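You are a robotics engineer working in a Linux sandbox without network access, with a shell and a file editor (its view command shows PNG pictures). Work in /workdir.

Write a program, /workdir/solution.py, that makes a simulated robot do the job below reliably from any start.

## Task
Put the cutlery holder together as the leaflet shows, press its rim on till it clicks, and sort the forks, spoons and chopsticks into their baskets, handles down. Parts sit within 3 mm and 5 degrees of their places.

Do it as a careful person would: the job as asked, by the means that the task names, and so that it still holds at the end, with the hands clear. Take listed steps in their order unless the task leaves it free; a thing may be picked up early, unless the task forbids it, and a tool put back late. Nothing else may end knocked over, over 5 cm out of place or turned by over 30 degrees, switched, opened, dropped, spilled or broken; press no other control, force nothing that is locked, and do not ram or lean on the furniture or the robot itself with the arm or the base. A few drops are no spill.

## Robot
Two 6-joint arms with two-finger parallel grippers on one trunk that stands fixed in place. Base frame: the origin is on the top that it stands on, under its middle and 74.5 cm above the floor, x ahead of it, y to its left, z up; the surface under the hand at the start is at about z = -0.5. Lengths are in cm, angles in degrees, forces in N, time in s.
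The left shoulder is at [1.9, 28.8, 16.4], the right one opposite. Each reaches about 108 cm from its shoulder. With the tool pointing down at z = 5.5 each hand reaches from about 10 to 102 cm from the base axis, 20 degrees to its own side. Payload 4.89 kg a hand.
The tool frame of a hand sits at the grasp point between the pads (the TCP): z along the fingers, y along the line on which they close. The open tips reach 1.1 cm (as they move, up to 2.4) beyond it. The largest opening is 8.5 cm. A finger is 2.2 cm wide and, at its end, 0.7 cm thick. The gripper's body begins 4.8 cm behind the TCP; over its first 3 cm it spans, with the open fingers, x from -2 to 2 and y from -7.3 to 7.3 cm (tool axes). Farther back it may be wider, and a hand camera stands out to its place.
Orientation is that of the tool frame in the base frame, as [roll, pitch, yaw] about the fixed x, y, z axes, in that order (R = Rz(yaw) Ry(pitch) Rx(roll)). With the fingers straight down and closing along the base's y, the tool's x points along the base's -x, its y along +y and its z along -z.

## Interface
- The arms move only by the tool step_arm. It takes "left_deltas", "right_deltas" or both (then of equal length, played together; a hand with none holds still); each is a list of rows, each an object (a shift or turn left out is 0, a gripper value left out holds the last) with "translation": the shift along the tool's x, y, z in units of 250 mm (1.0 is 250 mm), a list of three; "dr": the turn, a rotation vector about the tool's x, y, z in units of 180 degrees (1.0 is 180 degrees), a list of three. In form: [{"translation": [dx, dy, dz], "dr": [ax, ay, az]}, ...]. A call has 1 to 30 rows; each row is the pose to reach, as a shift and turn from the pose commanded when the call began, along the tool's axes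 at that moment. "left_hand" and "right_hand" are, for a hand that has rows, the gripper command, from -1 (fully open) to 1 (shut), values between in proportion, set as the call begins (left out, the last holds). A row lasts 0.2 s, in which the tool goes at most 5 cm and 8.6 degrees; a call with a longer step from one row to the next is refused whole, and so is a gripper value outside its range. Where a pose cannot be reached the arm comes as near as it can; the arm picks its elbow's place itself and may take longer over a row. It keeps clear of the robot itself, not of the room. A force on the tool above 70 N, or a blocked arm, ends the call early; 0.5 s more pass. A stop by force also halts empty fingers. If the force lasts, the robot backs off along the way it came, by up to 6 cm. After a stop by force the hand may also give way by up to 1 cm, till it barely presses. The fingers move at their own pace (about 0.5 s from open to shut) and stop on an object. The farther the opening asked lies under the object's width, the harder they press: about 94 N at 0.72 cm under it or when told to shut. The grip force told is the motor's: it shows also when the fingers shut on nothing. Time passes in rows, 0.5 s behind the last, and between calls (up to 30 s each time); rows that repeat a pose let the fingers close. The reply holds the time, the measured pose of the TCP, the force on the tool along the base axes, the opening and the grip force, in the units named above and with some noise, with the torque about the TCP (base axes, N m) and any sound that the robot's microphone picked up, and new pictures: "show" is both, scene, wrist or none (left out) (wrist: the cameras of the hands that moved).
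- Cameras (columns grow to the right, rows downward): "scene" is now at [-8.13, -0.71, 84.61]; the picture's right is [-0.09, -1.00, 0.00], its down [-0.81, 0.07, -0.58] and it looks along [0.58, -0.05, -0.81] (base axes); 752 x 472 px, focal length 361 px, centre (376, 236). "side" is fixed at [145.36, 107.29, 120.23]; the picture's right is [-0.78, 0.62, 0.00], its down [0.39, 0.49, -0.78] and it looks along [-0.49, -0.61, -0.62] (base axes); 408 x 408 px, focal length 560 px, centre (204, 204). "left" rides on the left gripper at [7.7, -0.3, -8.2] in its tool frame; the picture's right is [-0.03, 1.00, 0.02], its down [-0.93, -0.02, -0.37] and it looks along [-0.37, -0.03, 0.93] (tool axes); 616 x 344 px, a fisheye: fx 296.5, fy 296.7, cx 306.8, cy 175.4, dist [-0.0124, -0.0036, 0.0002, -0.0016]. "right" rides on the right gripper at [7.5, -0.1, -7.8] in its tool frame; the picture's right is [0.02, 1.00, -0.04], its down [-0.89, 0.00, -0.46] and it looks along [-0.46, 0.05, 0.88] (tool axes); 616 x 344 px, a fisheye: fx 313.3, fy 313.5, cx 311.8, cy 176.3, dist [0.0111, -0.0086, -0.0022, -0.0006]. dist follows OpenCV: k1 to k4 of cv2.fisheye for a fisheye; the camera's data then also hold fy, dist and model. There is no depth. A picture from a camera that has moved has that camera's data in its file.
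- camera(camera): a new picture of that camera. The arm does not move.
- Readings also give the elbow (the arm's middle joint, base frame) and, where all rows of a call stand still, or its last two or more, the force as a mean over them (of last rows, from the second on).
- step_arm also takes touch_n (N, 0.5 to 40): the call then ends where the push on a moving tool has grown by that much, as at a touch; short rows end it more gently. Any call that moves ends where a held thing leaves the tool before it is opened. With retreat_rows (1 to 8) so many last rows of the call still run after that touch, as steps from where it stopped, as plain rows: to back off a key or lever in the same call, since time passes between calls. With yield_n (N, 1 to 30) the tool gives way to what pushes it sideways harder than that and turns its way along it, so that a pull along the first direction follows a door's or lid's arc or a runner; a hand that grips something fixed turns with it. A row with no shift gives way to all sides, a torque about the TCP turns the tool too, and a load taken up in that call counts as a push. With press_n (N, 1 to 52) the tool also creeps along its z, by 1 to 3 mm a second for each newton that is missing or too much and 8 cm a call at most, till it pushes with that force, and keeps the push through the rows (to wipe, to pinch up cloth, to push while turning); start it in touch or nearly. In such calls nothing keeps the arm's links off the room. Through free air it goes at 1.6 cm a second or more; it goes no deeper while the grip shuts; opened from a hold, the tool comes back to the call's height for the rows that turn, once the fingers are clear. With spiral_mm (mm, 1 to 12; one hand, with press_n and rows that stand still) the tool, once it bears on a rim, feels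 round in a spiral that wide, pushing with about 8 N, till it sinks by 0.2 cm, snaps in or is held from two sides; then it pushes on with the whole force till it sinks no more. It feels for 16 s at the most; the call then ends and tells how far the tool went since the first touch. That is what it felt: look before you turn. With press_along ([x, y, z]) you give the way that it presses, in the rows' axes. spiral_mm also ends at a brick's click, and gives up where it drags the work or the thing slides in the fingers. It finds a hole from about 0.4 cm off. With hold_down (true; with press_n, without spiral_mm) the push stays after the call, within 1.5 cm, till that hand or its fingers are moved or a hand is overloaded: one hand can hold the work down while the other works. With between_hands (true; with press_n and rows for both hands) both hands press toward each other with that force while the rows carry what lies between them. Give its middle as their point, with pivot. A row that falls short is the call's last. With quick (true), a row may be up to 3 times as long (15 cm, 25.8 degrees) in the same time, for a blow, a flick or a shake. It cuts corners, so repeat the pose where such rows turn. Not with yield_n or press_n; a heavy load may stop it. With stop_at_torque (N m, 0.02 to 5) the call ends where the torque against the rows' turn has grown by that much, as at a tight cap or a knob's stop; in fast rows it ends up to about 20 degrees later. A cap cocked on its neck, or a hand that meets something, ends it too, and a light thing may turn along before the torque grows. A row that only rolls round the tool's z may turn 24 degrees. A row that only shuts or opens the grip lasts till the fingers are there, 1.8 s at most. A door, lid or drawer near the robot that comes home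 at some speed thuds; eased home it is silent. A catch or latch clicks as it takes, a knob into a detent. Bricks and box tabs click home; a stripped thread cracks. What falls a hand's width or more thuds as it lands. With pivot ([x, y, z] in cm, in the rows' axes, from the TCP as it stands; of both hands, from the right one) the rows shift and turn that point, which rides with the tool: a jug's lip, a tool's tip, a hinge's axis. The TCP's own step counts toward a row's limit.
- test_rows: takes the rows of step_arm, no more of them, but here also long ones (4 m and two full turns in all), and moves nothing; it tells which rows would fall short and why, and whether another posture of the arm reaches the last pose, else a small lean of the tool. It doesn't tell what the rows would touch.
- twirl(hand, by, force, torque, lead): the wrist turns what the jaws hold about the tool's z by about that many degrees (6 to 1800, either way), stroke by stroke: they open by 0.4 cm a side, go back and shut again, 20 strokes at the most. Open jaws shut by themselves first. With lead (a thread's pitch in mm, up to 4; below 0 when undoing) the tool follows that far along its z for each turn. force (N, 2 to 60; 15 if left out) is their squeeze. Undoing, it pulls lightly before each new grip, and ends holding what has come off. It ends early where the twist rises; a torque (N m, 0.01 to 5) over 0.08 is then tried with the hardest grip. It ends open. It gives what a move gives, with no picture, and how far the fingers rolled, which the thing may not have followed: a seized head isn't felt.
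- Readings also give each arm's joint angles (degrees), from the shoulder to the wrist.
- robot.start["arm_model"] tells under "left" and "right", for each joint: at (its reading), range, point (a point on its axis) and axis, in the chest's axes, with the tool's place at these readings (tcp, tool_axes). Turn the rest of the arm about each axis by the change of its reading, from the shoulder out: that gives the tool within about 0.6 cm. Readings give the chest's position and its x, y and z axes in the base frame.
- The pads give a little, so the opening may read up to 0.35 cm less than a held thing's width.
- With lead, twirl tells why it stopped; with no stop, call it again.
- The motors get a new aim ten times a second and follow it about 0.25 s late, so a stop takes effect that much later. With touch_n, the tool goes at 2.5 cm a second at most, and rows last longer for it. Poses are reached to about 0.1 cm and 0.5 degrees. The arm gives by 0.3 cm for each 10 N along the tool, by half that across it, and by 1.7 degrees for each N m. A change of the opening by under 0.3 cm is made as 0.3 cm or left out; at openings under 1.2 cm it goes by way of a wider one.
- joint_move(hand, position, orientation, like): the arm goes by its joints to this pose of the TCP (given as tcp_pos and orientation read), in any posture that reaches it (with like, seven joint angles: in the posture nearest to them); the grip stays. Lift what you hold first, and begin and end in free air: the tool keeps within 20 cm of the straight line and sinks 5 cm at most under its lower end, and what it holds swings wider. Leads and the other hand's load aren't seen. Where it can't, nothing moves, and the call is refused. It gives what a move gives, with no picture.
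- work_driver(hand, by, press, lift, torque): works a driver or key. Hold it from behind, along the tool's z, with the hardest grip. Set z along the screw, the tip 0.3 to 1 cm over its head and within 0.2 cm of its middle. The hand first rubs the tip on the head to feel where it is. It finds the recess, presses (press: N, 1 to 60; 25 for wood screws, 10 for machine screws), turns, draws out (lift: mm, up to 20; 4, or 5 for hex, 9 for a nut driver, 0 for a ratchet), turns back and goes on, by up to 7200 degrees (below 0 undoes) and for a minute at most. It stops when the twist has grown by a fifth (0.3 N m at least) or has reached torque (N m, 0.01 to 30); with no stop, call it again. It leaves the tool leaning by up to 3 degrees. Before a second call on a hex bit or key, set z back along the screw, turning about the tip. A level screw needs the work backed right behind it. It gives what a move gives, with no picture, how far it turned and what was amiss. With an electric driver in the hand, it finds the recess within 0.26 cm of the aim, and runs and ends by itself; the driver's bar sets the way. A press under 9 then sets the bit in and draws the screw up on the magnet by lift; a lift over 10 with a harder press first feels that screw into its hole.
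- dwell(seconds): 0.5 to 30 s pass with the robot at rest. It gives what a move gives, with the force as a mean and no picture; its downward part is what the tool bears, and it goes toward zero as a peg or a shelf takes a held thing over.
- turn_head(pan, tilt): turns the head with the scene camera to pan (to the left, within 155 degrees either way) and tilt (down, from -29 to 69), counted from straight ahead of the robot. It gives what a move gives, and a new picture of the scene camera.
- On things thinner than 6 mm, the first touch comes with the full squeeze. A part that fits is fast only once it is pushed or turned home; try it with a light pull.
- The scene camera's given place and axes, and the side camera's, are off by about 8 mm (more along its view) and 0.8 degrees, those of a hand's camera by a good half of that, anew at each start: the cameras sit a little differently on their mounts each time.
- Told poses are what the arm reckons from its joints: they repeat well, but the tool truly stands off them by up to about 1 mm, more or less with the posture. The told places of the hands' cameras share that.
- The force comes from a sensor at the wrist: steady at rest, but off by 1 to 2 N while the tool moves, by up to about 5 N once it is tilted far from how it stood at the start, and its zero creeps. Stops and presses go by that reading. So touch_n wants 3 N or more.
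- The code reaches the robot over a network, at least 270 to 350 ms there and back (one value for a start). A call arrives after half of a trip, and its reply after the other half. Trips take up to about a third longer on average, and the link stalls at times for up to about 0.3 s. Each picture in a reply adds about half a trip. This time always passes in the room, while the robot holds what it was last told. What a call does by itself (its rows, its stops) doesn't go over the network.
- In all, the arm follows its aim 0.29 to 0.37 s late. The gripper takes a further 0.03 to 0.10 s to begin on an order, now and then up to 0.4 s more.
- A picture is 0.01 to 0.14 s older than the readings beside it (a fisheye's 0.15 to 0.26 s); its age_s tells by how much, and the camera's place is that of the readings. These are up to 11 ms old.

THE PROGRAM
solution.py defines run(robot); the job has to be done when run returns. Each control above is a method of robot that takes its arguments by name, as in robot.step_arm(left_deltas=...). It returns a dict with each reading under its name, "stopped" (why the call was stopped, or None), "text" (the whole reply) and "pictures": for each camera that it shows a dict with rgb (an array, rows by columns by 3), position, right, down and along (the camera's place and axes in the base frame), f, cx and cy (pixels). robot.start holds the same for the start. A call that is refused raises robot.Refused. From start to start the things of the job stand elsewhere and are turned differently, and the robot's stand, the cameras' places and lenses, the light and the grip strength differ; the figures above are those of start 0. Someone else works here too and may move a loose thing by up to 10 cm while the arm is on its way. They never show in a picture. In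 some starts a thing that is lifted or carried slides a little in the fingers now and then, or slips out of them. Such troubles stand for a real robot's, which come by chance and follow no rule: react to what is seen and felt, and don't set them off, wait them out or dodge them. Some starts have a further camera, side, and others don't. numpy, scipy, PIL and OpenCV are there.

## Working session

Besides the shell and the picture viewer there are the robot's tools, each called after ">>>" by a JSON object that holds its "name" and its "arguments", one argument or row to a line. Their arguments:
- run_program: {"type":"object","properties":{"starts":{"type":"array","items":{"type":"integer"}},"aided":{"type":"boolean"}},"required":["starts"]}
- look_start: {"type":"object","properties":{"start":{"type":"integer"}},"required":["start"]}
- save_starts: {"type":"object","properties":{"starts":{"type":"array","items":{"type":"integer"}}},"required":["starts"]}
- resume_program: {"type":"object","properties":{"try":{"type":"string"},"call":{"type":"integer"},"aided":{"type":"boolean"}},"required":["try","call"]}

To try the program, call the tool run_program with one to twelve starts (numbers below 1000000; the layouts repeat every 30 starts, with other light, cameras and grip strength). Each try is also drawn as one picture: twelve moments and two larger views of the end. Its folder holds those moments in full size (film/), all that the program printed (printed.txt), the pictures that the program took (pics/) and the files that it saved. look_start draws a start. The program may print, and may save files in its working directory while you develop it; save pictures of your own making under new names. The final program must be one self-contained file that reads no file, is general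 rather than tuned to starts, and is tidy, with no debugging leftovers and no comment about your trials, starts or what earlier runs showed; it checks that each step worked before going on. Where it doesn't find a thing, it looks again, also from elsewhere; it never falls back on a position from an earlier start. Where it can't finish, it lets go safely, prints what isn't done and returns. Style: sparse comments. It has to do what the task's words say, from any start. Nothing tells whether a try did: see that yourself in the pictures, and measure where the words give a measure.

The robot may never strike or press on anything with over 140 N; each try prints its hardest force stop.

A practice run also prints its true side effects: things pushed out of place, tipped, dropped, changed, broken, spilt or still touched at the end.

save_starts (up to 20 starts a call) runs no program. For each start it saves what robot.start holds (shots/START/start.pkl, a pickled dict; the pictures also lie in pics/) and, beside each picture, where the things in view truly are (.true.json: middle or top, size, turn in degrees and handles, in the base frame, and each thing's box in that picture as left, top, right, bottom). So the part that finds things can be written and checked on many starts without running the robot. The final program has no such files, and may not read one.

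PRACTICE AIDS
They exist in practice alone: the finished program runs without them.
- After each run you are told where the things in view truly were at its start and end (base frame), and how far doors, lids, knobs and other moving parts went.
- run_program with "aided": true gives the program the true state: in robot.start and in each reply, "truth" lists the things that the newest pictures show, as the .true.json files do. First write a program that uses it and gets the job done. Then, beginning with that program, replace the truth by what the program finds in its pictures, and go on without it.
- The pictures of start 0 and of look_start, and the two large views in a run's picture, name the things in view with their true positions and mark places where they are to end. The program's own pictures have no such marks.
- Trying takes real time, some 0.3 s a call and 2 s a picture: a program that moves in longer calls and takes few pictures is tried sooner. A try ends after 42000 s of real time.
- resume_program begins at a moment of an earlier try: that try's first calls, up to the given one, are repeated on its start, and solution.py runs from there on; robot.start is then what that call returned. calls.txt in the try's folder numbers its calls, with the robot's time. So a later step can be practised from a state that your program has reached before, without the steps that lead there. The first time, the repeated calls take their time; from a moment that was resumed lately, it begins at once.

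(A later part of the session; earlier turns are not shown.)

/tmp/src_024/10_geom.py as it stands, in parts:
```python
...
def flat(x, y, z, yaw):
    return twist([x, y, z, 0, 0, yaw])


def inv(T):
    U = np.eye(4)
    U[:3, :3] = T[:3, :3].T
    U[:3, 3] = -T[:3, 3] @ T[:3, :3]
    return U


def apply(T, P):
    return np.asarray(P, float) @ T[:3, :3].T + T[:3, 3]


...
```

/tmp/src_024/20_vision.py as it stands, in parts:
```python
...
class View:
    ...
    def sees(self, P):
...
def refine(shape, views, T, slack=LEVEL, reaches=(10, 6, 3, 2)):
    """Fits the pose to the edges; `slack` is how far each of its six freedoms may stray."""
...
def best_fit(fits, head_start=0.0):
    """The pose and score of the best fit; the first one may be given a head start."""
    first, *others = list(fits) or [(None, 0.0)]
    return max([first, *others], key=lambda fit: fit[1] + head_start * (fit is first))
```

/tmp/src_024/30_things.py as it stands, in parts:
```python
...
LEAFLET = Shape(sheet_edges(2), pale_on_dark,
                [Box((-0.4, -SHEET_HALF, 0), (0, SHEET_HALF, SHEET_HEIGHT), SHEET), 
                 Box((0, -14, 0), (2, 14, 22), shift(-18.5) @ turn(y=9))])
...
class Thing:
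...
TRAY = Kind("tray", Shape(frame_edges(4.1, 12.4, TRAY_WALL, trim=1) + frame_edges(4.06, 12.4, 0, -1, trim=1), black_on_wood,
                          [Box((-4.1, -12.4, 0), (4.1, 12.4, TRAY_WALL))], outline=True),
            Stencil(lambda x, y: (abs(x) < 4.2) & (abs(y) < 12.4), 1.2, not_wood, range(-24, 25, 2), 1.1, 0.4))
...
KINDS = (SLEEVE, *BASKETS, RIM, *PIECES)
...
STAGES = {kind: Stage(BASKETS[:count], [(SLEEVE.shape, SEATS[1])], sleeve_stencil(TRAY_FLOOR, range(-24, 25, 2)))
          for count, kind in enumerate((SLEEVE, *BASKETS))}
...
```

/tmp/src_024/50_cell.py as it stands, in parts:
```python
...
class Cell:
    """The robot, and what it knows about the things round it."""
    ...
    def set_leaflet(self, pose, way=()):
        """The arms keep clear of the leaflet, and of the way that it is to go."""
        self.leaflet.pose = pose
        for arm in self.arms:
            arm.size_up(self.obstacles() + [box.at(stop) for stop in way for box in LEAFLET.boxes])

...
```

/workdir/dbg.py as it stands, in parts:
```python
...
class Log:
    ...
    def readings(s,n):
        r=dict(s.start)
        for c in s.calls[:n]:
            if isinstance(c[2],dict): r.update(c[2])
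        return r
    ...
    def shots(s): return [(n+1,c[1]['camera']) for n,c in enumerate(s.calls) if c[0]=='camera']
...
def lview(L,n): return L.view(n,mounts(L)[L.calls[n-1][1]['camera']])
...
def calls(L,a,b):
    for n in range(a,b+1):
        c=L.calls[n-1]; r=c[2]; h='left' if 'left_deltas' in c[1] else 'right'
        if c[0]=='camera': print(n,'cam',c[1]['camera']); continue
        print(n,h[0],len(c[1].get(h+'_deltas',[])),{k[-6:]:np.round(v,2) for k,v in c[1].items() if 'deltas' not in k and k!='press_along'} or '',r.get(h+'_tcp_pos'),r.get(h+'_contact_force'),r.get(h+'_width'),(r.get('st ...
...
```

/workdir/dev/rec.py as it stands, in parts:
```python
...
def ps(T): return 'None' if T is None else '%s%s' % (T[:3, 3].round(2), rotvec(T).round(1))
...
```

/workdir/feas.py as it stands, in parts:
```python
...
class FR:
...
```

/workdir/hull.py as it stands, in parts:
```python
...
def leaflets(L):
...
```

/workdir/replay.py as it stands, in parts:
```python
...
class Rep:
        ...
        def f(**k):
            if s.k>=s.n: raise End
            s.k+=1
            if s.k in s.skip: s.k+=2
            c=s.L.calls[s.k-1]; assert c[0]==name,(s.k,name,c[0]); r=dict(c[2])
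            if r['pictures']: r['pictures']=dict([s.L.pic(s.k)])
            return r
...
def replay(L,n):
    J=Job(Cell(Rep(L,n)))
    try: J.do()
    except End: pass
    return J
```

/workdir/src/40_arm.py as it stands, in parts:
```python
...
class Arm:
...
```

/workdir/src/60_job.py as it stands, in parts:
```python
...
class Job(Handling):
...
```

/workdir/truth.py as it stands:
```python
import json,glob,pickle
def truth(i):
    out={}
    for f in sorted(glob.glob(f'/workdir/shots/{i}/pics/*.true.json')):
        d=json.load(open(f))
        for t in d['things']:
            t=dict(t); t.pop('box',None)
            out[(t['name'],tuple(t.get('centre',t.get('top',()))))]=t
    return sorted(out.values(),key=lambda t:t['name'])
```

View /workdir/v/a.png

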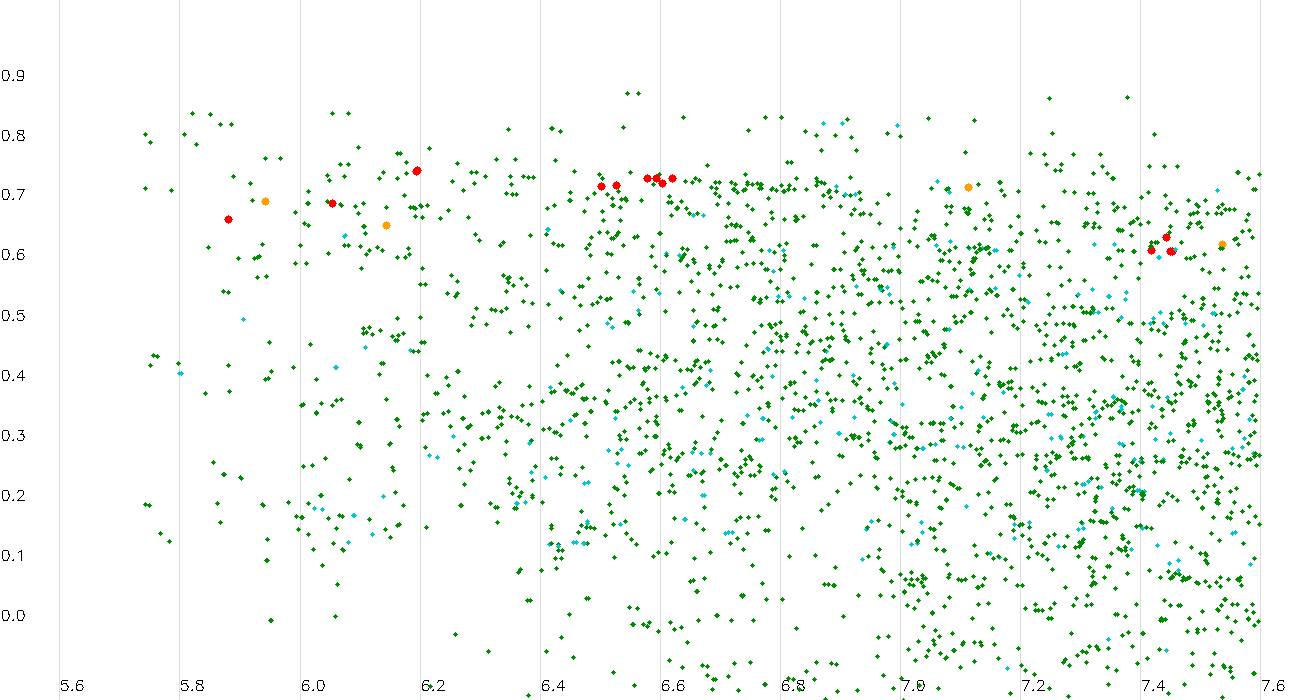

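```bash
cd /workdir && cat > track.py <<'E'
from hull import *
def track(d,show=True):
    L=Log(d); lf=leaflets(L); cur=None; last=None; out=[]
    for n,h in L.shots():
        if n<25: continue
        leaf=[p for k,p,s in lf if k<n][-1]
        if leaf is None: continue
        if leaf is not last: cur=last=leaf
        try: v=lview(L,n)
        except KeyError: continue
        pts=apply(cur,LEAFLET.edges[:,0]); seen=v.sees(pts)
        if seen.sum()<14: continue
        pose,score=best_fit(refine(LEAFLET,[v],cur@flat(x,0,0,a),(3,3,0,0,0,10),reaches=(16,10,5,3)) for x in (-1.5,0,1.5) for a in (-4,0,4))
        if score>0.5: cur=pose; out.append((n,h,seen.sum(),inv(leaf)@pose,score))
    return out
if __name__=='__main__':
    for d in sys.argv[1:]:
        print(d)
        for n,h,k,D,s in track(d): print('  ',n,h,k,ps(D),'%.2f'%s)
E
./py track.py 024_start176 024_start175
```

```text
024_start176
   29 left 44 [-0.03 -0.05  0.  ] [ 0.   0.  -0.1] 0.58
   31 left 41 [0.02 0.15 0.  ] [0.  0.  0.3] 0.65
   33 left 14 [-0.04  0.14  0.  ] [ 0.   0.  -0.1] 0.95
   42 right 16 [0.   0.39 0.  ] [ 0.   0.  -0.3] 0.97
   46 right 24 [-0.13 -0.21  0.  ] [ 0.   0.  -0.3] 0.79
   50 right 14 [-0.12  0.58  0.  ] [ 0.   0.  -0.3] 0.96
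   56 right 18 [ 0.02 -0.06  0.  ] [ 0.   0.  -0.3] 0.95
   60 right 26 [0.12 0.04 0.  ] [ 0.   0.  -0.4] 0.95
   81 right 19 [-0.06  0.26  0.  ] [ 0.   0.  -0.4] 0.96
   83 right 27 [0.13 0.06 0.  ] [ 0.   0.  -0.4] 0.95
   93 right 16 [-0.03 -0.14  0.  ] [ 0.   0.  -0.4] 0.96
   103 right 14 [ 0.03 -0.13  0.  ] [ 0.   0.  -0.4] 0.95
   105 right 23 [-0.12  0.35  0.  ] [ 0.   0.  -0.4] 0.90
   108 right 22 [0.2  0.17 0.  ] [ 0.   0.  -0.6] 0.92
   120 right 14 [ 0.03 -0.17  0.  ] [ 0.   0.  -0.4] 0.96
   122 right 22 [-0.11  0.3   0.  ] [ 0.   0.  -0.4] 0.96
   125 left 19 [0.02 0.17 0.  ] [ 0.   0.  -0.2] 0.96
   129 left 23 [0.16 0.01 0.  ] [ 0.   0.  -0.2] 0.96
   132 right 18 [ 0.01 -0.08  0.  ] [ 0.   0.  -0.3] 0.95
   136 right 26 [0.12 0.06 0.  ] [ 0.   0.  -0.5] 0.94
   138 right 33 [0.13 0.18 0.  ] [ 0.   0.  -0.5] 0.96
   158 right 14 [ 0.01 -0.18  0.  ] [ 0.   0.  -0.4] 0.96
   160 right 21 [-0.14  0.32  0.  ] [ 0.   0.  -0.4] 0.95
   163 left 19 [ 0.11 -0.05  0.  ] [ 0.   0.  -0.1] 0.92
   173 left 16 [-0.05  0.05  0.  ] [ 0.   0.  -0.3] 0.97
   183 left 17 [ 0.05 -0.27  0.  ] [ 0.   0.  -0.3] 0.90
   185 left 21 [-0.11  0.3   0.  ] [ 0.   0.  -0.2] 0.96
   243 left 18 [-0.19 -0.33  0.  ] [ 0.   0.  -0.3] 0.95
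   246 right 36 [-0.01 -0.06  0.  ] [ 0.   0.  -1.3] 0.72
   257 right 29 [-0.1  -0.07  0.  ] [ 0.   0.  -0.2] 0.87
   273 right 19 [-0.11  0.59  0.  ] [ 0.   0.  -0.3] 0.83
   276 left 32 [-0.09  0.26  0.  ] [ 0.   0.  -0.2] 0.66
   287 left 32 [-0.07  0.32  0.  ] [ 0.   0.  -0.2] 0.75
   323 left 26 [-0.18 -0.31  0.  ] [ 0.   0.  -0.3] 0.89
   338 right 29 [-0.09 -0.07  0.  ] [ 0.   0.  -0.2] 0.87
   378 right 30 [-0.13  0.25  0.  ] [ 0.   0.  -0.4] 0.82
   381 left 23 [ 0.06 -0.3   0.  ] [ 0.   0.  -0.2] 0.93
   383 left 21 [ 0.04 -0.06  0.  ] [ 0.   0.  -0.2] 0.91
   385 left 34 [ 0.18 -0.11  0.  ] [0. 0. 0.] 0.95
   388 right 21 [0.06 0.29 0.  ] [ 0.   0.  -0.4] 0.97
   390 right 23 [-0.01  0.16  0.  ] [ 0.   0.  -0.5] 0.89
   392 right 28 [0.18 0.14 0.  ] [ 0.   0.  -0.6] 0.95
   394 right 16 [0.11 0.95 0.  ] [ 0.   0.  -0.4] 0.84
   418 right 30 [-0.14  0.31  0.  ] [ 0.   0.  -0.4] 0.81
   421 left 23 [-0.    0.24  0.  ] [ 0.   0.  -0.3] 0.97
   425 left 14 [0.11 0.03 0.  ] [ 0.   0.  -0.2] 0.96
   428 right 22 [-0.07 -0.19  0.  ] [ 0.   0.  -0.4] 0.96
   434 right 16 [0.13 0.95 0.  ] [ 0.   0.  -0.3] 0.80
   464 right 31 [-3.63  0.02  0.  ] [ 0.   0.  -0.7] 0.88
   474 right 26 [-3.65 -0.28  0.  ] [ 0.   0.  -0.6] 0.90
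   478 right 22 [-5.43  0.7   0.  ] [ 0.  0. -1.] 0.95
   498 left 17 [-3.16 -0.61  0.  ] [0.  0.  0.9] 0.96
   501 right 30 [-3.05 -0.2   0.  ] [0.  0.  0.9] 0.70
   512 right 27 [-3.03 -0.27  0.  ] [0.  0.  1.3] 0.90
   514 right 16 [-3.05 -0.07  0.  ] [0.  0.  1.4] 0.90
   527 left 14 [-3.11 -0.66  0.  ] [0.  0.  1.2] 0.97
   542 right 25 [-2.95  0.07  0.  ] [0.  0.  1.5] 0.78
   545 left 23 [-2.97 -0.42  0.  ] [0.  0.  1.9] 0.89
   562 left 37 [-4.67 -0.19  0.  ] [ 0.   0.  -3.1] 0.50
   574 left 25 [-3.01  0.03  0.  ] [0.  0.  1.5] 0.93
   606 left 14 [-3.17 -0.68  0.  ] [0.  0.  1.6] 0.88
   609 right 24 [-3.21 -0.26  0.  ] [0.  0.  1.6] 0.64
   621 right 26 [-3.04 -0.32  0.  ] [0.  0.  1.9] 0.82
   643 left 15 [-3.18 -5.93  0.  ] [0.  0.  1.4] 0.63
   657 left 32 [-3.62 -1.07  0.  ] [0.  0.  0.3] 0.51
   669 left 25 [-3.05  0.04  0.  ] [0.  0.  1.9] 0.89
   684 right 20 [-3.06  0.25  0.  ] [0.  0.  1.8] 0.96
   687 left 35 [-2.97  0.06  0.  ] [0.  0.  2.1] 0.64
   699 left 28 [-2.93 -0.17  0.  ] [0.  0.  2.1] 0.73
   701 left 17 [-3.08 -0.93  0.  ] [0.  0.  1.8] 0.96
   715 right 20 [-3.04  0.22  0.  ] [0.  0.  1.8] 0.95
   718 left 31 [-2.94 -0.19  0.  ] [0.  0.  2.3] 0.74
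   730 left 28 [-2.89 -0.05  0.  ] [0.  0.  2.1] 0.78
   767 left 30 [-2.76  0.26  0.  ] [0.  0.  3.8] 0.55
   815 left 23 [-2.37 -0.35  0.  ] [0.  0.  3.5] 0.96
   827 left 23 [-2.44  0.07  0.  ] [0.  0.  3.5] 0.95
024_start175
   29 right 47 [-0.01  0.13  0.  ] [0.  0.  0.3] 0.52
   31 right 42 [-0.09 -0.17  0.  ] [ 0.   0.  -0.6] 0.61
   33 right 20 [-0.07 -0.21  0.  ] [0.  0.  0.2] 0.93
   46 left 24 [0.1  0.11 0.  ] [0.  0.  0.3] 0.75
   48 left 37 [0.12 0.11 0.  ] [0.  0.  0.7] 0.70
   56 left 20 [0.18 0.1  0.  ] [0.  0.  0.2] 0.96
   60 left 27 [0.42 0.02 0.  ] [0.  0.  0.3] 0.96
   82 left 16 [ 0.2  -0.23  0.  ] [0.  0.  0.2] 0.96
   84 left 24 [0.14 0.21 0.  ] [0.  0.  0.2] 0.90
   87 left 29 [0.43 0.04 0.  ] [0.  0.  0.3] 0.94
   97 left 20 [ 0.2  -0.18  0.  ] [0.  0.  0.3] 0.95
   107 left 15 [ 0.2  -0.22  0.  ] [0.  0.  0.2] 0.95
   109 left 25 [0.12 0.24 0.  ] [0.  0.  0.2] 0.93
   112 right 21 [-0.04  0.09  0.  ] [0.  0.  0.2] 0.96
   122 right 14 [0.01 0.14 0.  ] [0.  0.  0.2] 0.90
   134 right 21 [-0.03  0.16  0.  ] [0.  0.  0.3] 0.90
   146 right 20 [0.05 0.09 0.  ] [0.  0.  0.2] 0.97
   164 left 15 [ 0.32 -0.75  0.  ] [0.  0.  0.2] 0.89
   182 left 23 [0.07 0.16 0.  ] [0.  0.  0.2] 0.90
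   203 right 22 [-0.4   0.66  0.  ] [0.  0.  0.1] 0.95
   214 left 23 [ 0.05 -0.32  0.  ] [0.  0.  0.4] 0.90
   217 right 29 [-0.14 -0.24  0.  ] [0.  0.  0.1] 0.67
   228 right 29 [-0.15 -0.19  0.  ] [0.  0.  0.1] 0.66
   245 right 25 [-0.12 -0.73  0.  ] [0.  0.  0.1] 0.53
   248 left 32 [0.97 0.32 0.  ] [0. 0. 2.] 0.70
   260 left 37 [ 0.15 -0.07  0.  ] [ 0.   0.  -0.2] 0.71
   276 left 23 [ 0.01 -0.36  0.  ] [0.  0.  0.3] 0.92
   279 right 29 [-0.25 -0.29  0.  ] [0.  0.  0.3] 0.72
   291 right 22 [-0.23 -0.27  0.  ] [0.  0.  0.4] 0.93
   307 right 27 [-0.11 -0.    0.  ] [ 0.  0. -0.] 0.56
   310 left 31 [-1.33  1.16  0.  ] [0.  0.  1.9] 0.62
   322 left 32 [0.08 0.1  0.  ] [0.  0.  0.2] 0.74
   324 left 20 [ 0.13 -0.15  0.  ] [0.  0.  0.3] 0.94
   353 right 24 [-0.11  0.3   0.  ] [0.  0.  0.1] 0.79
   356 left 25 [0.03 0.13 0.  ] [0.  0.  0.3] 0.81
   368 left 32 [0.   0.13 0.  ] [0.  0.  0.2] 0.77
   370 left 14 [ 0.2  -0.21  0.  ] [0.  0.  0.2] 0.96
   399 right 25 [-0.15  0.31  0.  ] [0.  0.  0.1] 0.87
   402 left 24 [ 0.04 -0.18  0.  ] [0.  0.  0.3] 0.76
   414 left 31 [0.04 0.12 0.  ] [0.  0.  0.2] 0.83
   417 right 24 [-0.4   0.09  0.  ] [0.  0.  0.3] 0.86
   431 left 22 [-5.15 -4.68  0.  ] [0.  0.  0.6] 0.97
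   446 right 25 [-10.98  -4.23   0.  ] [0.  0.  0.9] 0.53
   564 right 14 [-14.16  -4.83   0.  ] [0.  0.  0.2] 0.94
   577 left 20 [-14.06  -9.56   0.  ] [0.  0.  0.2] 0.71
   623 left 22 [-15.01  -9.44   0.  ] [ 0.   0.  -0.1] 0.70
   672 left 36 [-15.12 -10.73   0.  ] [ 0.   0.  -2.9] 0.54
```

```bash
cd /workdir && awk -F'[# ]' '$2>=365 && $2<=495' runs/024_start176/notes.txt | cut -c1-170; cat > /tmp/a.py <<'E'
from dbg import *
L=Log('024_start176'); calls(L,430,465)
E
./py /tmp/a.py
```

```text
#365 TEXT stopped in row 5 (right hand): touch
#366 shut right 0.51
#367 take (right,chopstick[ 41.71 -11.02  -0.29][  1.5   1.1 -94.4],Grasp) ->
#367 RETRY the right arm has no free way
#374 TEXT stopped in row 10 (right hand): the held thing left the tool; the commanded pose is now the measured one
#374 LOST chopstick 0.0 [ 41.54 -13.09  10.39][-96.9 -89.9 -52.5]
#374 set_down (right,([ 41.55 -13.09   2.84][-96.7 -90.2 -52.7],[64.82 -3.21  3.05][  59.1 -113.3   30.9],[63.86 -2.86  3.05][ 89.3 -97.3  46.7],[62.85 -3.04  3.05][116.7
#374 RETRY the chopstick slipped out of the fingers
#378 holder [0.13 0.09 0.  ][ 0.   0.  -0.2] 0.80
#378 filled -0.17
#392 holder [0.18 0.07 0.  ][ 0.  0. -0.] 0.76
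#392 STOCK sp(64,37,-0.0) sp(59,-40,-0.1) sp(66,14,-0.1) sp(59,-28,-0.1) fo(66,19,0.0) fo(59,-47,-0.1) ch(42,-11,-0.6) fo(67,27,0.0) fo(60,-35,-0.1)
#392 PLAN chopstick right tilt -55 open 1.7 cost 8.5
#394  confirm (chopstick[ 41.77 -10.82  -0.27][ -0.5  -0.4 -94.9],(View)) -> True
#397  confirm (chopstick[ 41.67 -11.03  -0.06][  0.5   0.5 -94.4],(View,View)) -> True
#402 TEXT stopped in row 5 (right hand): touch
#403 shut right 0.51
#404 take (right,chopstick[ 41.67 -11.03  -0.06][  0.5   0.5 -94.4],Grasp) ->
#404 RETRY the right arm has no free way
#414  set_down (right,([ 41.46 -13.06   2.86][-97.7 -90.5 -51.8],[64.84 -3.19  2.8 ][  59.1 -113.3   30.9],[63.86 -2.84  2.8 ][ 89.3 -97.3  46.7],[62.84 -3.02  2.8 ][116.
#418 holder [0.13 0.12 0.  ][ 0.   0.  -0.1] 0.80
#418 filled -0.16
#432 holder [0.11 0.08 0.  ][0. 0. 0.] 0.81
#432 STOCK sp(59,-40,0.0) sp(66,14,-0.1) sp(64,37,0.1) sp(59,-28,0.0) fo(59,-47,0.1) fo(66,19,-0.0) fo(60,-35,0.0) fo(67,27,0.0) ch(42,-11,-0.5)
#432 PLAN chopstick right tilt -55 open 2.6 cost 8.6
#434  confirm (chopstick[ 41.7  -10.88  -0.15][ -0.5  -0.5 -95. ],(View)) -> True
#437  confirm (chopstick[ 41.64 -11.05  -0.04][  0.5   0.5 -94.5],(View,View)) -> True
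#442 TEXT stopped in row 4 (right hand): touch
#443 shut right 0.51
#444 take (right,chopstick[ 41.64 -11.05  -0.04][  0.5   0.5 -94.5],Grasp) ->
#445 RETRY the chopstick slid in the fingers
#450 set_down (right,([ 41.5  -13.07   2.86][-98.3 -90.7 -51.6],[64.83 -3.2   2.78][  59.4 -113.8   30.7],[63.86 -2.85  2.78][ 89.7 -97.7  46.4],[62.84 -3.03  2.78][117.2
#450 RETRY the chopstick slid in the fingers
#458 TEXT stopped in row 18 (right hand): touch
#460  set_down (right,([ 41.5  -13.07   2.86][-98.3 -90.7 -51.6],[64.83 -3.2   2.78][  59.4 -113.8   30.7],[63.86 -2.85  2.78][ 89.7 -97.7  46.4],[62.84 -3.03  2.78][117.
#464 holder [0.15 0.12 0.  ][ 0.   0.  -0.3] 0.81
#464 filled -0.16
#478 holder [0.15 0.1  0.  ][ 0.   0.  -0.1] 0.81
#478 STOCK sp(59,-40,0.0) sp(59,-28,-0.1) sp(64,37,-0.1) sp(66,14,0.0) fo(60,-47,-0.1) fo(60,-35,-0.0) fo(67,27,-0.1) fo(66,19,-0.0) ch(42,-11,0.4)
#478 PLAN chopstick right tilt -55 open 2.6 cost 9.4
#480  confirm (chopstick[ 41.74 -10.97  -0.21][  0.4   0.  -95.3],(View)) -> True
#483  confirm (chopstick[ 41.72 -11.09  -0.23][  1.3   0.9 -94.9],(View,View)) -> True
#488 TEXT stopped in row 4 (right hand): touch
#489 shut right 0.48
#490 take (right,chopstick[ 41.72 -11.09  -0.23][  1.3   0.9 -94.9],Grasp) ->
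#494 TEXT the right upper arm leant on something, up to 37 N / hardest press of base, trunk or arm so far: 37 N
#495 TEXT the right upper arm leant on something, up to 36 N / hardest press of base, trunk or arm so far: 37 N
430 cam right
431 r 7  [42.57, -30.73, 29.01] [-0.3, 0.4, 0.6] 8.52  
432 cam right
433 r 8  [38.78, -11.85, 16.08] [-0.6, 0.2, 0.8] 8.52  
434 cam right
435 r 3 {'t_hand': np.float64(0.39)} [38.8, -11.86, 16.1] [-0.2, 0.5, 0.7] 2.55  
436 r 16  [41.56, -12.82, 8.58] [0.2, 0.8, 1.4] 2.55  
437 cam right
438 r 4  [41.47, -13.16, 6.43] [-0.1, 0.7, 1.7] 2.55  
439 r 0 {'econds': np.float64(0.5)} [41.45, -13.15, 6.43] [-0.1, 0.9, 1.9] 2.55  
440 r 11 {'ouch_n': np.int64(5)} [41.49, -13.15, 2.95] [0.0, 0.4, 1.6] 2.55  
441 r 0 {'econds': np.float64(0.5)} [41.5, -13.15, 2.96] [0.1, 0.7, 1.6] 2.55  
442 r 6 {'ouch_n': np.int64(3)} [41.5, -13.07, 2.86] [-0.1, 1.3, 1.4] 2.55 row 4  
443 r 3 {'t_hand': np.float64(1.0)} [41.5, -13.08, 2.87] [-0.7, 1.1, 2.1] 0.51  
444 r 4  [41.51, -13.11, 6.89] [-0.3, 0.9, 1.3] 0.51  
445 r 20  [35.99, -14.44, 13.31] [0.3, 1.0, 1.1] 0.57  
446 r 9  [35.9, -14.48, 25.35] [-0.1, 0.6, 1.3] 0.57  
447 r 14  [41.59, -13.03, 27.24] [-0.2, 1.0, 0.7] 0.57  
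448 r 0 {'econds': np.float64(0.5)} [41.58, -13.02, 27.23] [-0.3, 1.2, 0.7] 0.57  
449 r 20 {'ouch_n': np.int64(4)} [41.54, -13.0, 22.56] [0.1, 0.8, 1.5] 0.57  
450 r 20 {'ouch_n': np.int64(4)} [41.56, -13.02, 17.48] [-0.1, 1.1, 1.7] 0.51  
451 r 5  [41.53, -13.05, 29.48] [0.2, 1.1, 1.1] 0.51  
452 r 3  [41.55, -13.03, 27.25] [0.2, 1.0, 1.3] 0.51  
453 r 0 {'econds': np.float64(0.5)} [41.55, -13.04, 27.26] [0.2, 0.7, 1.2] 0.51  
454 r 20 {'ouch_n': np.int64(4)} [41.54, -13.01, 22.59] [-0.3, 0.9, 1.3] 0.51  
455 r 20 {'ouch_n': np.int64(4)} [41.47, -13.07, 17.46] [0.3, 0.8, 1.8] 0.51  
456 r 20 {'ouch_n': np.int64(4)} [41.58, -13.02, 12.62] [0.2, 0.8, 1.4] 0.51  
457 r 20 {'ouch_n': np.int64(4)} [41.47, -13.08, 7.57] [0.1, 0.8, 1.6] 0.51  
458 r 20 {'ouch_n': np.int64(4)} [41.47, -13.14, 3.91] [0.3, 0.6, 1.4] 0.51 row 18 
459 r 3 {'t_hand': np.float64(0.53)} [41.48, -13.14, 3.91] [0.1, 0.8, 1.7] 2.01  
460 r 5  [41.5, -13.12, 9.85] [-0.4, 0.9, 1.1] 2.01  
461 r 4  [41.53, -13.07, 17.62] [0.1, 0.8, 1.0] 2.01  
462 r 3 {'t_hand': np.float64(-1.0)} [41.55, -13.07, 17.6] [-0.1, 1.0, 1.2] 8.52  
463 r 14  [56.77, -12.98, 25.51] [-0.5, 0.5, 1.1] 8.52  
464 cam right
465 r 20  [23.16, -28.74, 67.23] [-0.5, 0.2, 0.3] 8.52  
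```

```bash
cd /workdir && cat src/10_geom.py | sed -n 60,115p; ./py track.py 024_start170 021_start140 | awk '$1>520 || NF<3'; grep -E '^(679|681) ' runs/024_start170/calls.txt; ls runs/024_start170/film;  grep -E '^(611|613) ' runs/021_start140/calls.txt; ls runs/021_start140/film; ls runs/024_start170/pics | grep -v -E 'left|right';  ls runs/021_start140/pics | grep -v -E 'left|right'; ls shots/20/pics
```

```text
    return np.degrees(np.arctan2(T[1, 0], T[0, 0]))


def tilt_of(T):
    return np.degrees(np.arccos(np.clip(T[2, 2], -1, 1)))


def gap(A, B):
    """Distance and angle between two poses."""
    D = inv(A) @ B
    return np.linalg.norm(D[:3, 3]), np.linalg.norm(rotvec(D))


def blend(A, B, share):
    D = inv(A) @ B
    return A @ twist(share * np.r_[D[:3, 3], rotvec(D)])


def line(A, B):
    distance, angle = gap(A, B)
    return np.array([blend(A, B, share) for share in np.linspace(0, 1, int(max(distance, angle / 3)) + 2)])


class Box:
    def __init__(self, low, high, pose=np.eye(4)):
        self.low, self.high, self.pose = np.array(low, float), np.array(high, float), pose

    def at(self, T):
        return Box(self.low, self.high, T @ self.pose)

    def grid(self, spacing=4.5):
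        cuts = [np.linspace(a, b, int((b - a) / spacing) + 2) for a, b in zip(self.low, self.high)]
        return apply(self.pose, np.stack(np.meshgrid(*cuts), -1).reshape(-1, 3))


class Boxes:
    """Many boxes, tested against many points at once."""

    def __init__(self, boxes):
        self.boxes = boxes
        self.back = np.array([shift(*-(box.low + box.high) / 2) @ inv(box.pose) for box in boxes]).reshape(-1, 4, 4)
        self.half = np.array([(box.high - box.low) / 2 for box in boxes]).reshape(-1, 3, 1)

    def local(self, P):
        return self.back[:, :3, :3] @ P.reshape(-1, 3).T + self.back[:, :3, 3:]

    def distances(self, P):
        d = abs(self.local(P)) - self.half
        return (np.linalg.norm(np.maximum(d, 0), axis=1) + np.minimum(d.max(1), 0)).reshape(-1, *P.shape[:-1])

    def hide(self, eye, P):
        eye = self.local(eye)
        d = self.local(P) - eye + 1e-9
        middle, spread = -eye / d, self.half / abs(d)
        enter, leave = (middle - spread).max(1), (middle + spread).min(1)
        return ((enter < leave) & (leave > 0) & (enter < 0.99)).any(0).reshape(P.shape[:-1])
024_start170
   526 left 19 [-0.03 -0.63  0.  ] [ 0.   0.  -0.7] 0.71
   529 right 28 [0.05 0.01 0.  ] [ 0.   0.  -0.3] 0.68
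   541 right 29 [ 0.08 -0.07  0.  ] [ 0.   0.  -0.4] 0.77
   558 left 48 [-0.05 -0.    0.  ] [ 0.   0.  -0.2] 0.61
   565 left 17 [-0.33 -0.8   0.  ] [ 0.   0.  -0.3] 0.96
   575 right 27 [-0.1  0.2  0. ] [0.  0.  0.1] 0.91
   578 left 36 [-0.05  0.07  0.  ] [0.  0.  0.1] 0.58
   590 left 29 [-0.1   0.04  0.  ] [ 0.   0.  -0.2] 0.91
   606 right 25 [-0.07  0.14  0.  ] [0.  0.  0.2] 0.89
   609 left 37 [-0.02  0.01  0.  ] [0.  0.  0.3] 0.63
   621 left 30 [-0.05 -0.02  0.  ] [0.  0.  0.1] 0.90
   624 right 27 [-0.14  0.28  0.  ] [ 0.   0.  -0.3] 0.75
   654 right 19 [0.06 0.6  0.  ] [0.  0.  0.8] 0.92
   658 left 22 [0.05 0.19 0.  ] [0.  0.  0.3] 0.77
   670 left 27 [0.06 0.2  0.  ] [0.  0.  0.3] 0.92
   704 right 25 [0.15 0.19 0.  ] [0.  0.  0.2] 0.72
   707 left 37 [0.19 0.15 0.  ] [0.  0.  0.6] 0.52
   719 left 28 [0.13 0.11 0.  ] [0.  0.  0.5] 0.87
   735 left 48 [-0.05  0.06  0.  ] [ 0.   0.  -0.2] 0.61
   737 left 56 [0.01 0.   0.  ] [0.  0.  0.2] 0.60
021_start140
   522 left 37 [-0.08  0.1   0.  ] [0.  0.  0.2] 0.57
   532 left 29 [-0.16  0.05  0.  ] [ 0.   0.  -0.2] 0.89
   547 right 23 [-0.18  0.19  0.  ] [ 0.   0.  -0.2] 0.88
   550 left 39 [0.   0.05 0.  ] [0.  0.  0.4] 0.51
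   560 left 31 [-0.13  0.02  0.  ] [0.  0.  0.2] 0.79
   563 right 18 [0.15 0.09 0.  ] [ 0.   0.  -0.1] 0.89
   590 right 18 [ 1.1  -0.61  0.  ] [ 0.   0.  -0.2] 0.91
   593 left 24 [-0.09  0.14  0.  ] [0.  0.  0.1] 0.69
   603 left 27 [-0.07  0.19  0.  ] [0. 0. 0.] 0.89
   634 right 23 [0.06 0.11 0.  ] [ 0.   0.  -0.3] 0.63
   637 left 37 [0.08 0.15 0.  ] [0.  0.  0.7] 0.54
   647 left 29 [0.01 0.09 0.  ] [0.  0.  0.4] 0.76
   660 left 50 [-0.04  0.03  0.  ] [ 0.   0.  -0.2] 0.54
   662 left 58 [-0.01  0.01  0.  ] [0.  0.  0.2] 0.58
679 1617.2 s step_arm
681 1621.3 s step_arm
00_0s.png
01_49s.png
02_92s.png
03_184s.png
04_289s.png
05_410s.png
06_640s.png
07_836s.png
08_1040s.png
09_1283s.png
10_1503s.png
11_1762s.png
611 1523.9 s step_arm
613 1528.0 s step_arm
00_0s.png
01_33s.png
02_88s.png
03_158s.png
04_230s.png
05_393s.png
06_544s.png
07_841s.png
08_986s.png
09_1154s.png
10_1421s.png
11_1658s.png
000_scene.json
000_scene.png
000_side.json
000_side.png
001_scene.json
001_scene.png
000_scene.json
000_scene.png
000_side.json
000_side.png
001_scene.json
001_scene.png
000_left.json
000_left.png
000_left.true.json
000_right.json
000_right.png
000_right.true.json
000_scene.json
000_scene.png
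000_scene.true.json
000_side.json
000_side.png
000_side.true.json
```

```bash
cd /workdir && cat replay.py dry.py ed.py; cat dev/trace.py
```

```text
# replay(L,n): runs src against the logged replies up to call n, returns the Job (cached); src must be as at run time
from feas import *
import builtins; builtins.note=lambda *a:None
class End(BaseException): pass
class Rep:
    class Refused(Exception): pass
    def __init__(s,L,n): s.L,s.n,s.k,s.start=L,n,0,L.start; s.skip={int(x) for x in re.findall(r'#(\d+) INJECT',notes(L))}
    def __getattr__(s,name):
        if name.startswith('__'): raise AttributeError(name)
        def f(**k):
            if s.k>=s.n: raise End
            s.k+=1
            if s.k in s.skip: s.k+=2
            c=s.L.calls[s.k-1]; assert c[0]==name,(s.k,name,c[0]); r=dict(c[2])
            if r['pictures']: r['pictures']=dict([s.L.pic(s.k)])
            return r
        return f
def replay(L,n):
    J=Job(Cell(Rep(L,n)))
    try: J.do()
    except End: pass
    return J
# kinematic dry run: no pictures, ideal execution
from feas import *
import traceback
import builtins; builtins.note=lambda *a:None
class Fake(FR):
    def __init__(s,i): super().__init__(i); s.n=0; s.t=0
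    def dwell(s,**k): return {}
    def step_arm(s,**k):
        r={'stopped':None,'text':'','heard':'snap'}; s.n+=1
        for a in s.cell.arms:
            rows=k.get(a.name+'_deltas')
            if not rows: continue
            s.t+=.2*len(rows)+.9
            Ts=[a.pose@twist(np.r_[np.array(d['translation'])*25,np.array(d['dr'])*180]) for d in rows]; T=Ts[-1]
            assert len(rows)<=30 and all(gap(A,B)[0]<=5 and gap(A,B)[1]<=8.6 for A,B in zip([a.pose]+Ts,Ts))
            if 'touch_n' not in k:
                ang=a.linkage.angles(np.array(Ts))
                if not a.linkage.allows(ang).all(): OUT.append('LIMIT@'+traceback.extract_stack()[-6].name)
                else:
                    c,rad=a.linkage.spheres(ang,a.outfit()); d=(Boxes([b.at(s.cell.leaflet.pose) for b in LEAFLET.boxes]).distances(c)-rad).min()
                    o=a.clearance(Ts)[:,-1].min()
                    if (d<-.3 and a.width!=.2) or o<-.5: OUT.append('HIT%.1f/%.1f@%s'%(d,o,traceback.extract_stack()[-6].name))
            r[a.name+'_tcp_pos']=T[:3,3]; r[a.name+'_orientation']=Rotation.from_matrix(T[:3,:3]).as_euler('xyz',degrees=True)
            if a.name+'_hand' in k: r[a.name+'_width']=(1-k[a.name+'_hand'])*4.25 or s.w
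        return r
OUT=[]
class FV:
    project=lambda s,p:p
    sample=lambda s,p:np.full(p.shape,200.)
Arm.picture=lambda s:FV()
Cell.track_holder=lambda *a,**k:True
Cell.fit_holder=lambda s,*a,**k:(s.tray.pose,1)
Basket.is_filled=lambda *a:True
Kind.sits_at=Basket.sits_at=lambda s,v,p:len(v)>0
_fe=Arm.feel
def fe(s,g,force=5,pace=.5):
    if force==6 and s.load: _fe(s,shift(z=.5)@g); return True
    if traceback.extract_stack()[-2].name=='press_rim': _fe(s,shift(z=.6)@g); return True
    return _fe(s,g,force,pace)
Arm.feel=fe
Handling.confirm=lambda *a,**k:1
def cl(s,arm,v):
    if len(v)==1 and isinstance(arm.load.kind,Piece): OUT[-1]+='!'
def ch(s,arm,v):
    if os.environ.get('CH'): OUT[-1]+='h%d'%len(s.view_holder(arm,SEATS[1])); arm.park() or OUT.append('TROUBLE-park')
Job.check_holder=ch
Handling.check_load=cl
import dbg
dbg.refine=lambda shape,views,T,*a,**k:(T,1.0 if views else 0)
_ml=Cell.measure_leaflet
def ml(s,*a): _ml(s,*a); return s.leaflet.pose
Cell.measure_leaflet=ml
_sl=Handling.slide_leaflet
def sl(s,g): OUT.append('SLIDE%+.0f'%(g[1,3]-s.cell.leaflet.pose[1,3])); s.cell.robot.w=.2; _sl(s,g)
Handling.slide_leaflet=sl
_t=Handling.take
def take(s,p):
    s.cell.robot.w=p.grasp.width; OUT.append('%s%s%d'%(p.thing.name[:2],p.arm.name[0].upper(),-round(np.degrees(np.arcsin(p.grasp.pose[2,0]))))); return _t(s,p)
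Handling.take=take
def att(s,step,check):
    try: step(),check() or OUT.append('TROUBLE-check')
    except Trouble as e: OUT.append('TROUBLE %s %s'%(e,[f.name for f in traceback.extract_tb(e.__traceback__)][1:])); raise
Job.attempt=att
dbg.print=lambda t:OUT.append('TROUBLE'+t) if 'tidied' in t else 0
_d=Handling.set_down
def sd(s,arm,*a): OUT[-1]+='>'; return _d(s,arm,*a)
Handling.set_down=sd
Cell.get_bearings=lambda s:None
if os.path.exists('dry_extra.py'): exec(open('dry_extra.py').read())
for i in map(int,sys.argv[1:]):
    c=world(i); c.robot=Fake(i); c.robot.cell=c; OUT.clear(); t0=time.time()
    try: Job(c).do()
    except Trouble as e: OUT.append('TROUBLE %s %s'%(e,[f.name for f in traceback.extract_tb(e.__traceback__)][2:]))
    print(i,' '.join(OUT).replace('> ','>'),'| %ds cpu %d'%(c.robot.t,time.time()-t0),flush=True)
def sub(f,a,b,n=1):
    f=_f(f); s=open(f).read(); assert a in s,(f,a); open(f,'w').write(s.replace(a,b,n))
def between(f,a,b,new):
    f=_f(f); s=open(f).read(); i=s.index(a); j=s.index(b,i) if b else len(s); open(f,'w').write(s[:i]+new+s[j:])
def _f(f):
    import glob
    return glob.glob('/workdir/src/%d_*.py'%f)[0] if isinstance(f,int) else f
_trace(Cell,'touch_tray')
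_trace(Handling,'confirm set_down slide_leaflet')
_g = Arm.grip
def _grip(s, w):
    r = _g(s, w)
    if w == 0: note('shut', s.name, r)
    return r
Arm.grip = _grip
_fm = Cell.fit_mount
def _fit_mount(s, arm, *a):
    r = _fm(s, arm, *a); note('MOUNT', arm.name, np.r_[arm.mount[:3, 3], rotvec(arm.mount)].round(4).tolist(), '%.2f' % r, ps(s.tray.pose)); return r
Cell.fit_mount = _fit_mount
_tk = Handling.take
def _take(s, p):
    note('PLAN', p.thing.name, p.arm.name, 'tilt %.0f' % -np.degrees(np.arcsin(p.grasp.pose[2, 0])), 'open', p.grasp.opening, 'cost %.1f' % p.cost)
    r = _tk(s, p); note('take (%s,%s,Grasp) ->' % (p.arm.name, _fmt(p.thing)) if r else 'REPLAN'); return r
Handling.take = _take
_ts = Cell.take_stock
def _stock(s, *a, **k):
    _ts(s, *a, **k); note('STOCK', ' '.join('%s(%.0f,%.0f,%.1f)' % (t.name[:2], *t.place[:2], t.place[2] - s.level) for t in s.loose(*KINDS)))
Cell.take_stock = _stock
```

```bash
cd /workdir && cat >> replay.py <<'E'
def snapshot(J,name,**extra):
    c=J.cell; K=lambda t:(t.name,t.pose,t.placed,t.kind.faces.index(t.shape) if t.kind and t.shape in t.kind.faces else 0)
    r={k:v for k,v in c.readings.items() if k!='pictures'}
    arms=[(a.load and c.things.index(a.load),a.hold,a.held_width,a.source,a.mount) for a in c.arms]
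    pickle.dump((c.robot.L.d,[K(t) for t in c.things],r,arms,extra),open('/workdir/v/snap_%s.pkl'%name,'wb'))
def unsnap(name):
    d,things,r,arms,extra=pickle.load(open('/workdir/v/snap_%s.pkl'%name,'rb')); f=FR(0); f.start=Log(d).start; c=Cell(f); K={k.name:k for k in KINDS}
    c.tray,c.leaflet=Thing('tray',TRAY.shape,things[0][1],TRAY,True),Thing('leaflet',LEAFLET,things[1][1])
    c.things=[c.tray,c.leaflet]+[Thing(n,K[n].seated_shape if p else K[n].faces[i],T,K[n],p) for n,T,p,i in things[2:]]
    for t in c.things: c.stage=STAGES.get(t.kind,c.stage) if t.placed else c.stage
    c.set_leaflet(c.leaflet.pose); c.readings=r
    for a,(l,a.hold,a.held_width,a.source,a.mount) in zip(c.arms,arms): a.load=l and c.things[l]
    return Job(c),extra
E
cat > /tmp/a.py <<'E'
from replay import *
L=Log('024_start176'); G=[]
_t=Arm.travel
def t(s,g): G.append(g); _t(s,g)
Arm.travel=t
J=replay(L,367); snapshot(J,'176',goal=G[-1])
E
cat > /tmp/b.py <<'E'
from replay import *
L=Log('024_start173')
J=replay(L,485); snapshot(J,'173')
E
(time ./py /tmp/a.py) 2>&1 | tail -5 & (time ./py /tmp/b.py) 2>&1 | tail -5; wait;  awk -F'[# ]' '$2>=455 && $2<=620' runs/024_start173/notes.txt | cut -c1-150 | grep -v -E 'holder|filled'
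```

```text
retry: the right arm has no free way

real	1m3.572s
user	1m0.460s
sys	0m2.318s
retry: the spoon is not where it was

real	1m12.473s
user	1m9.264s
sys	0m2.280s
#455 glance [-0.04 -0.1   0.  ][0.  0.  0.1] 0.66
#460 in [-0.02 -0.06 -0.04] [ 1.5  1.2 -1.4] 0.99
#467 stands spoon [51.65  5.03  0.12][0.  0.  5.2] [ 1.45 -1.8 ]
#473 shut left 0.27
#474 lifted [ 0.5  0.6 -2.6] [-0.08  0.24 -0.03]
#480 leaflet [35.59 -1.42 -0.68][0.  0.  4.7]
#485 leaflet [35.53 -1.33 -0.68][0.  0.  5.3]
#485  slide_leaflet ([35.53 -1.43 -0.68][0.  0.  4.7]) -> None
#485 PLAN spoon left tilt 0 open 1.5 cost 119.3
#487  confirm (spoon[59.02  5.29  0.1 ][ 0.6 -0.5 98.7],(View)) -> True
#490  confirm (spoon[58.98  5.33  0.03][-0.   0.  99.1],(View,View)) -> True
#494 shut left 0.0
#496 RETRY the fingers missed the spoon
#513 STOCK fo(64,-35,0.1) fo(65,-22,0.0) fo(60,30,-0.1) fo(58,47,-0.4) sp(59,5,-0.2)
#513 PLAN spoon left tilt 0 open 1.5 cost 119.5
#516  confirm (spoon[59.03  5.29  0.1 ][  0.4  -0.4 100.2],(View)) -> True
#519  confirm (spoon[59.1   5.24  0.24][ 1.5 -1.2 99.7],(View,View)) -> True
#523 shut left 0.0
#525 RETRY the fingers missed the spoon
#542 STOCK fo(65,-22,-0.0) fo(58,48,-0.1) fo(64,-35,-0.1) sp(59,5,-0.2) fo(60,29,-0.0)
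#542 PLAN spoon right tilt 27 open 1.5 cost 121.5
#545  confirm (spoon[58.9   5.19  0.09][ 0.  -0.  99.8],(View)) -> True
#548  confirm (spoon[58.84  5.14 -0.04][ 1.1 -0.9 99.3],(View,View)) -> True
#552 shut right 0.0
#554 RETRY the fingers missed the spoon
#572 STOCK fo(60,29,-0.2) fo(65,-22,-0.0) fo(64,-35,-0.1) sp(59,5,-0.2) fo(58,47,-0.7)
#572 PLAN spoon left tilt 27 open 1.5 cost 121.9
#575  confirm (spoon[58.79  5.22  0.03][ 0.7 -0.6 99.4],(View)) -> True
#578  confirm (spoon[58.78  5.21  0.04][ 0.2 -0.2 99.6],(View,View)) -> True
#582 shut left 0.0
#584 RETRY the fingers missed the spoon
#601 STOCK fo(58,48,-0.2) fo(65,-22,0.0) fo(64,-35,0.0) fo(60,30,-0.1) sp(59,5,-0.1)
#601 PLAN spoon left tilt -27 open 1.5 cost 122.2
#604  confirm (spoon[58.95  5.26  0.09][ 0.6 -0.5 99.6],(View)) -> True
#607  confirm (spoon[58.96  5.22  0.11][ 1.3 -1.1 99.2],(View,View)) -> True
#611 shut left 0.0
#613 RETRY the fingers missed the spoon
```

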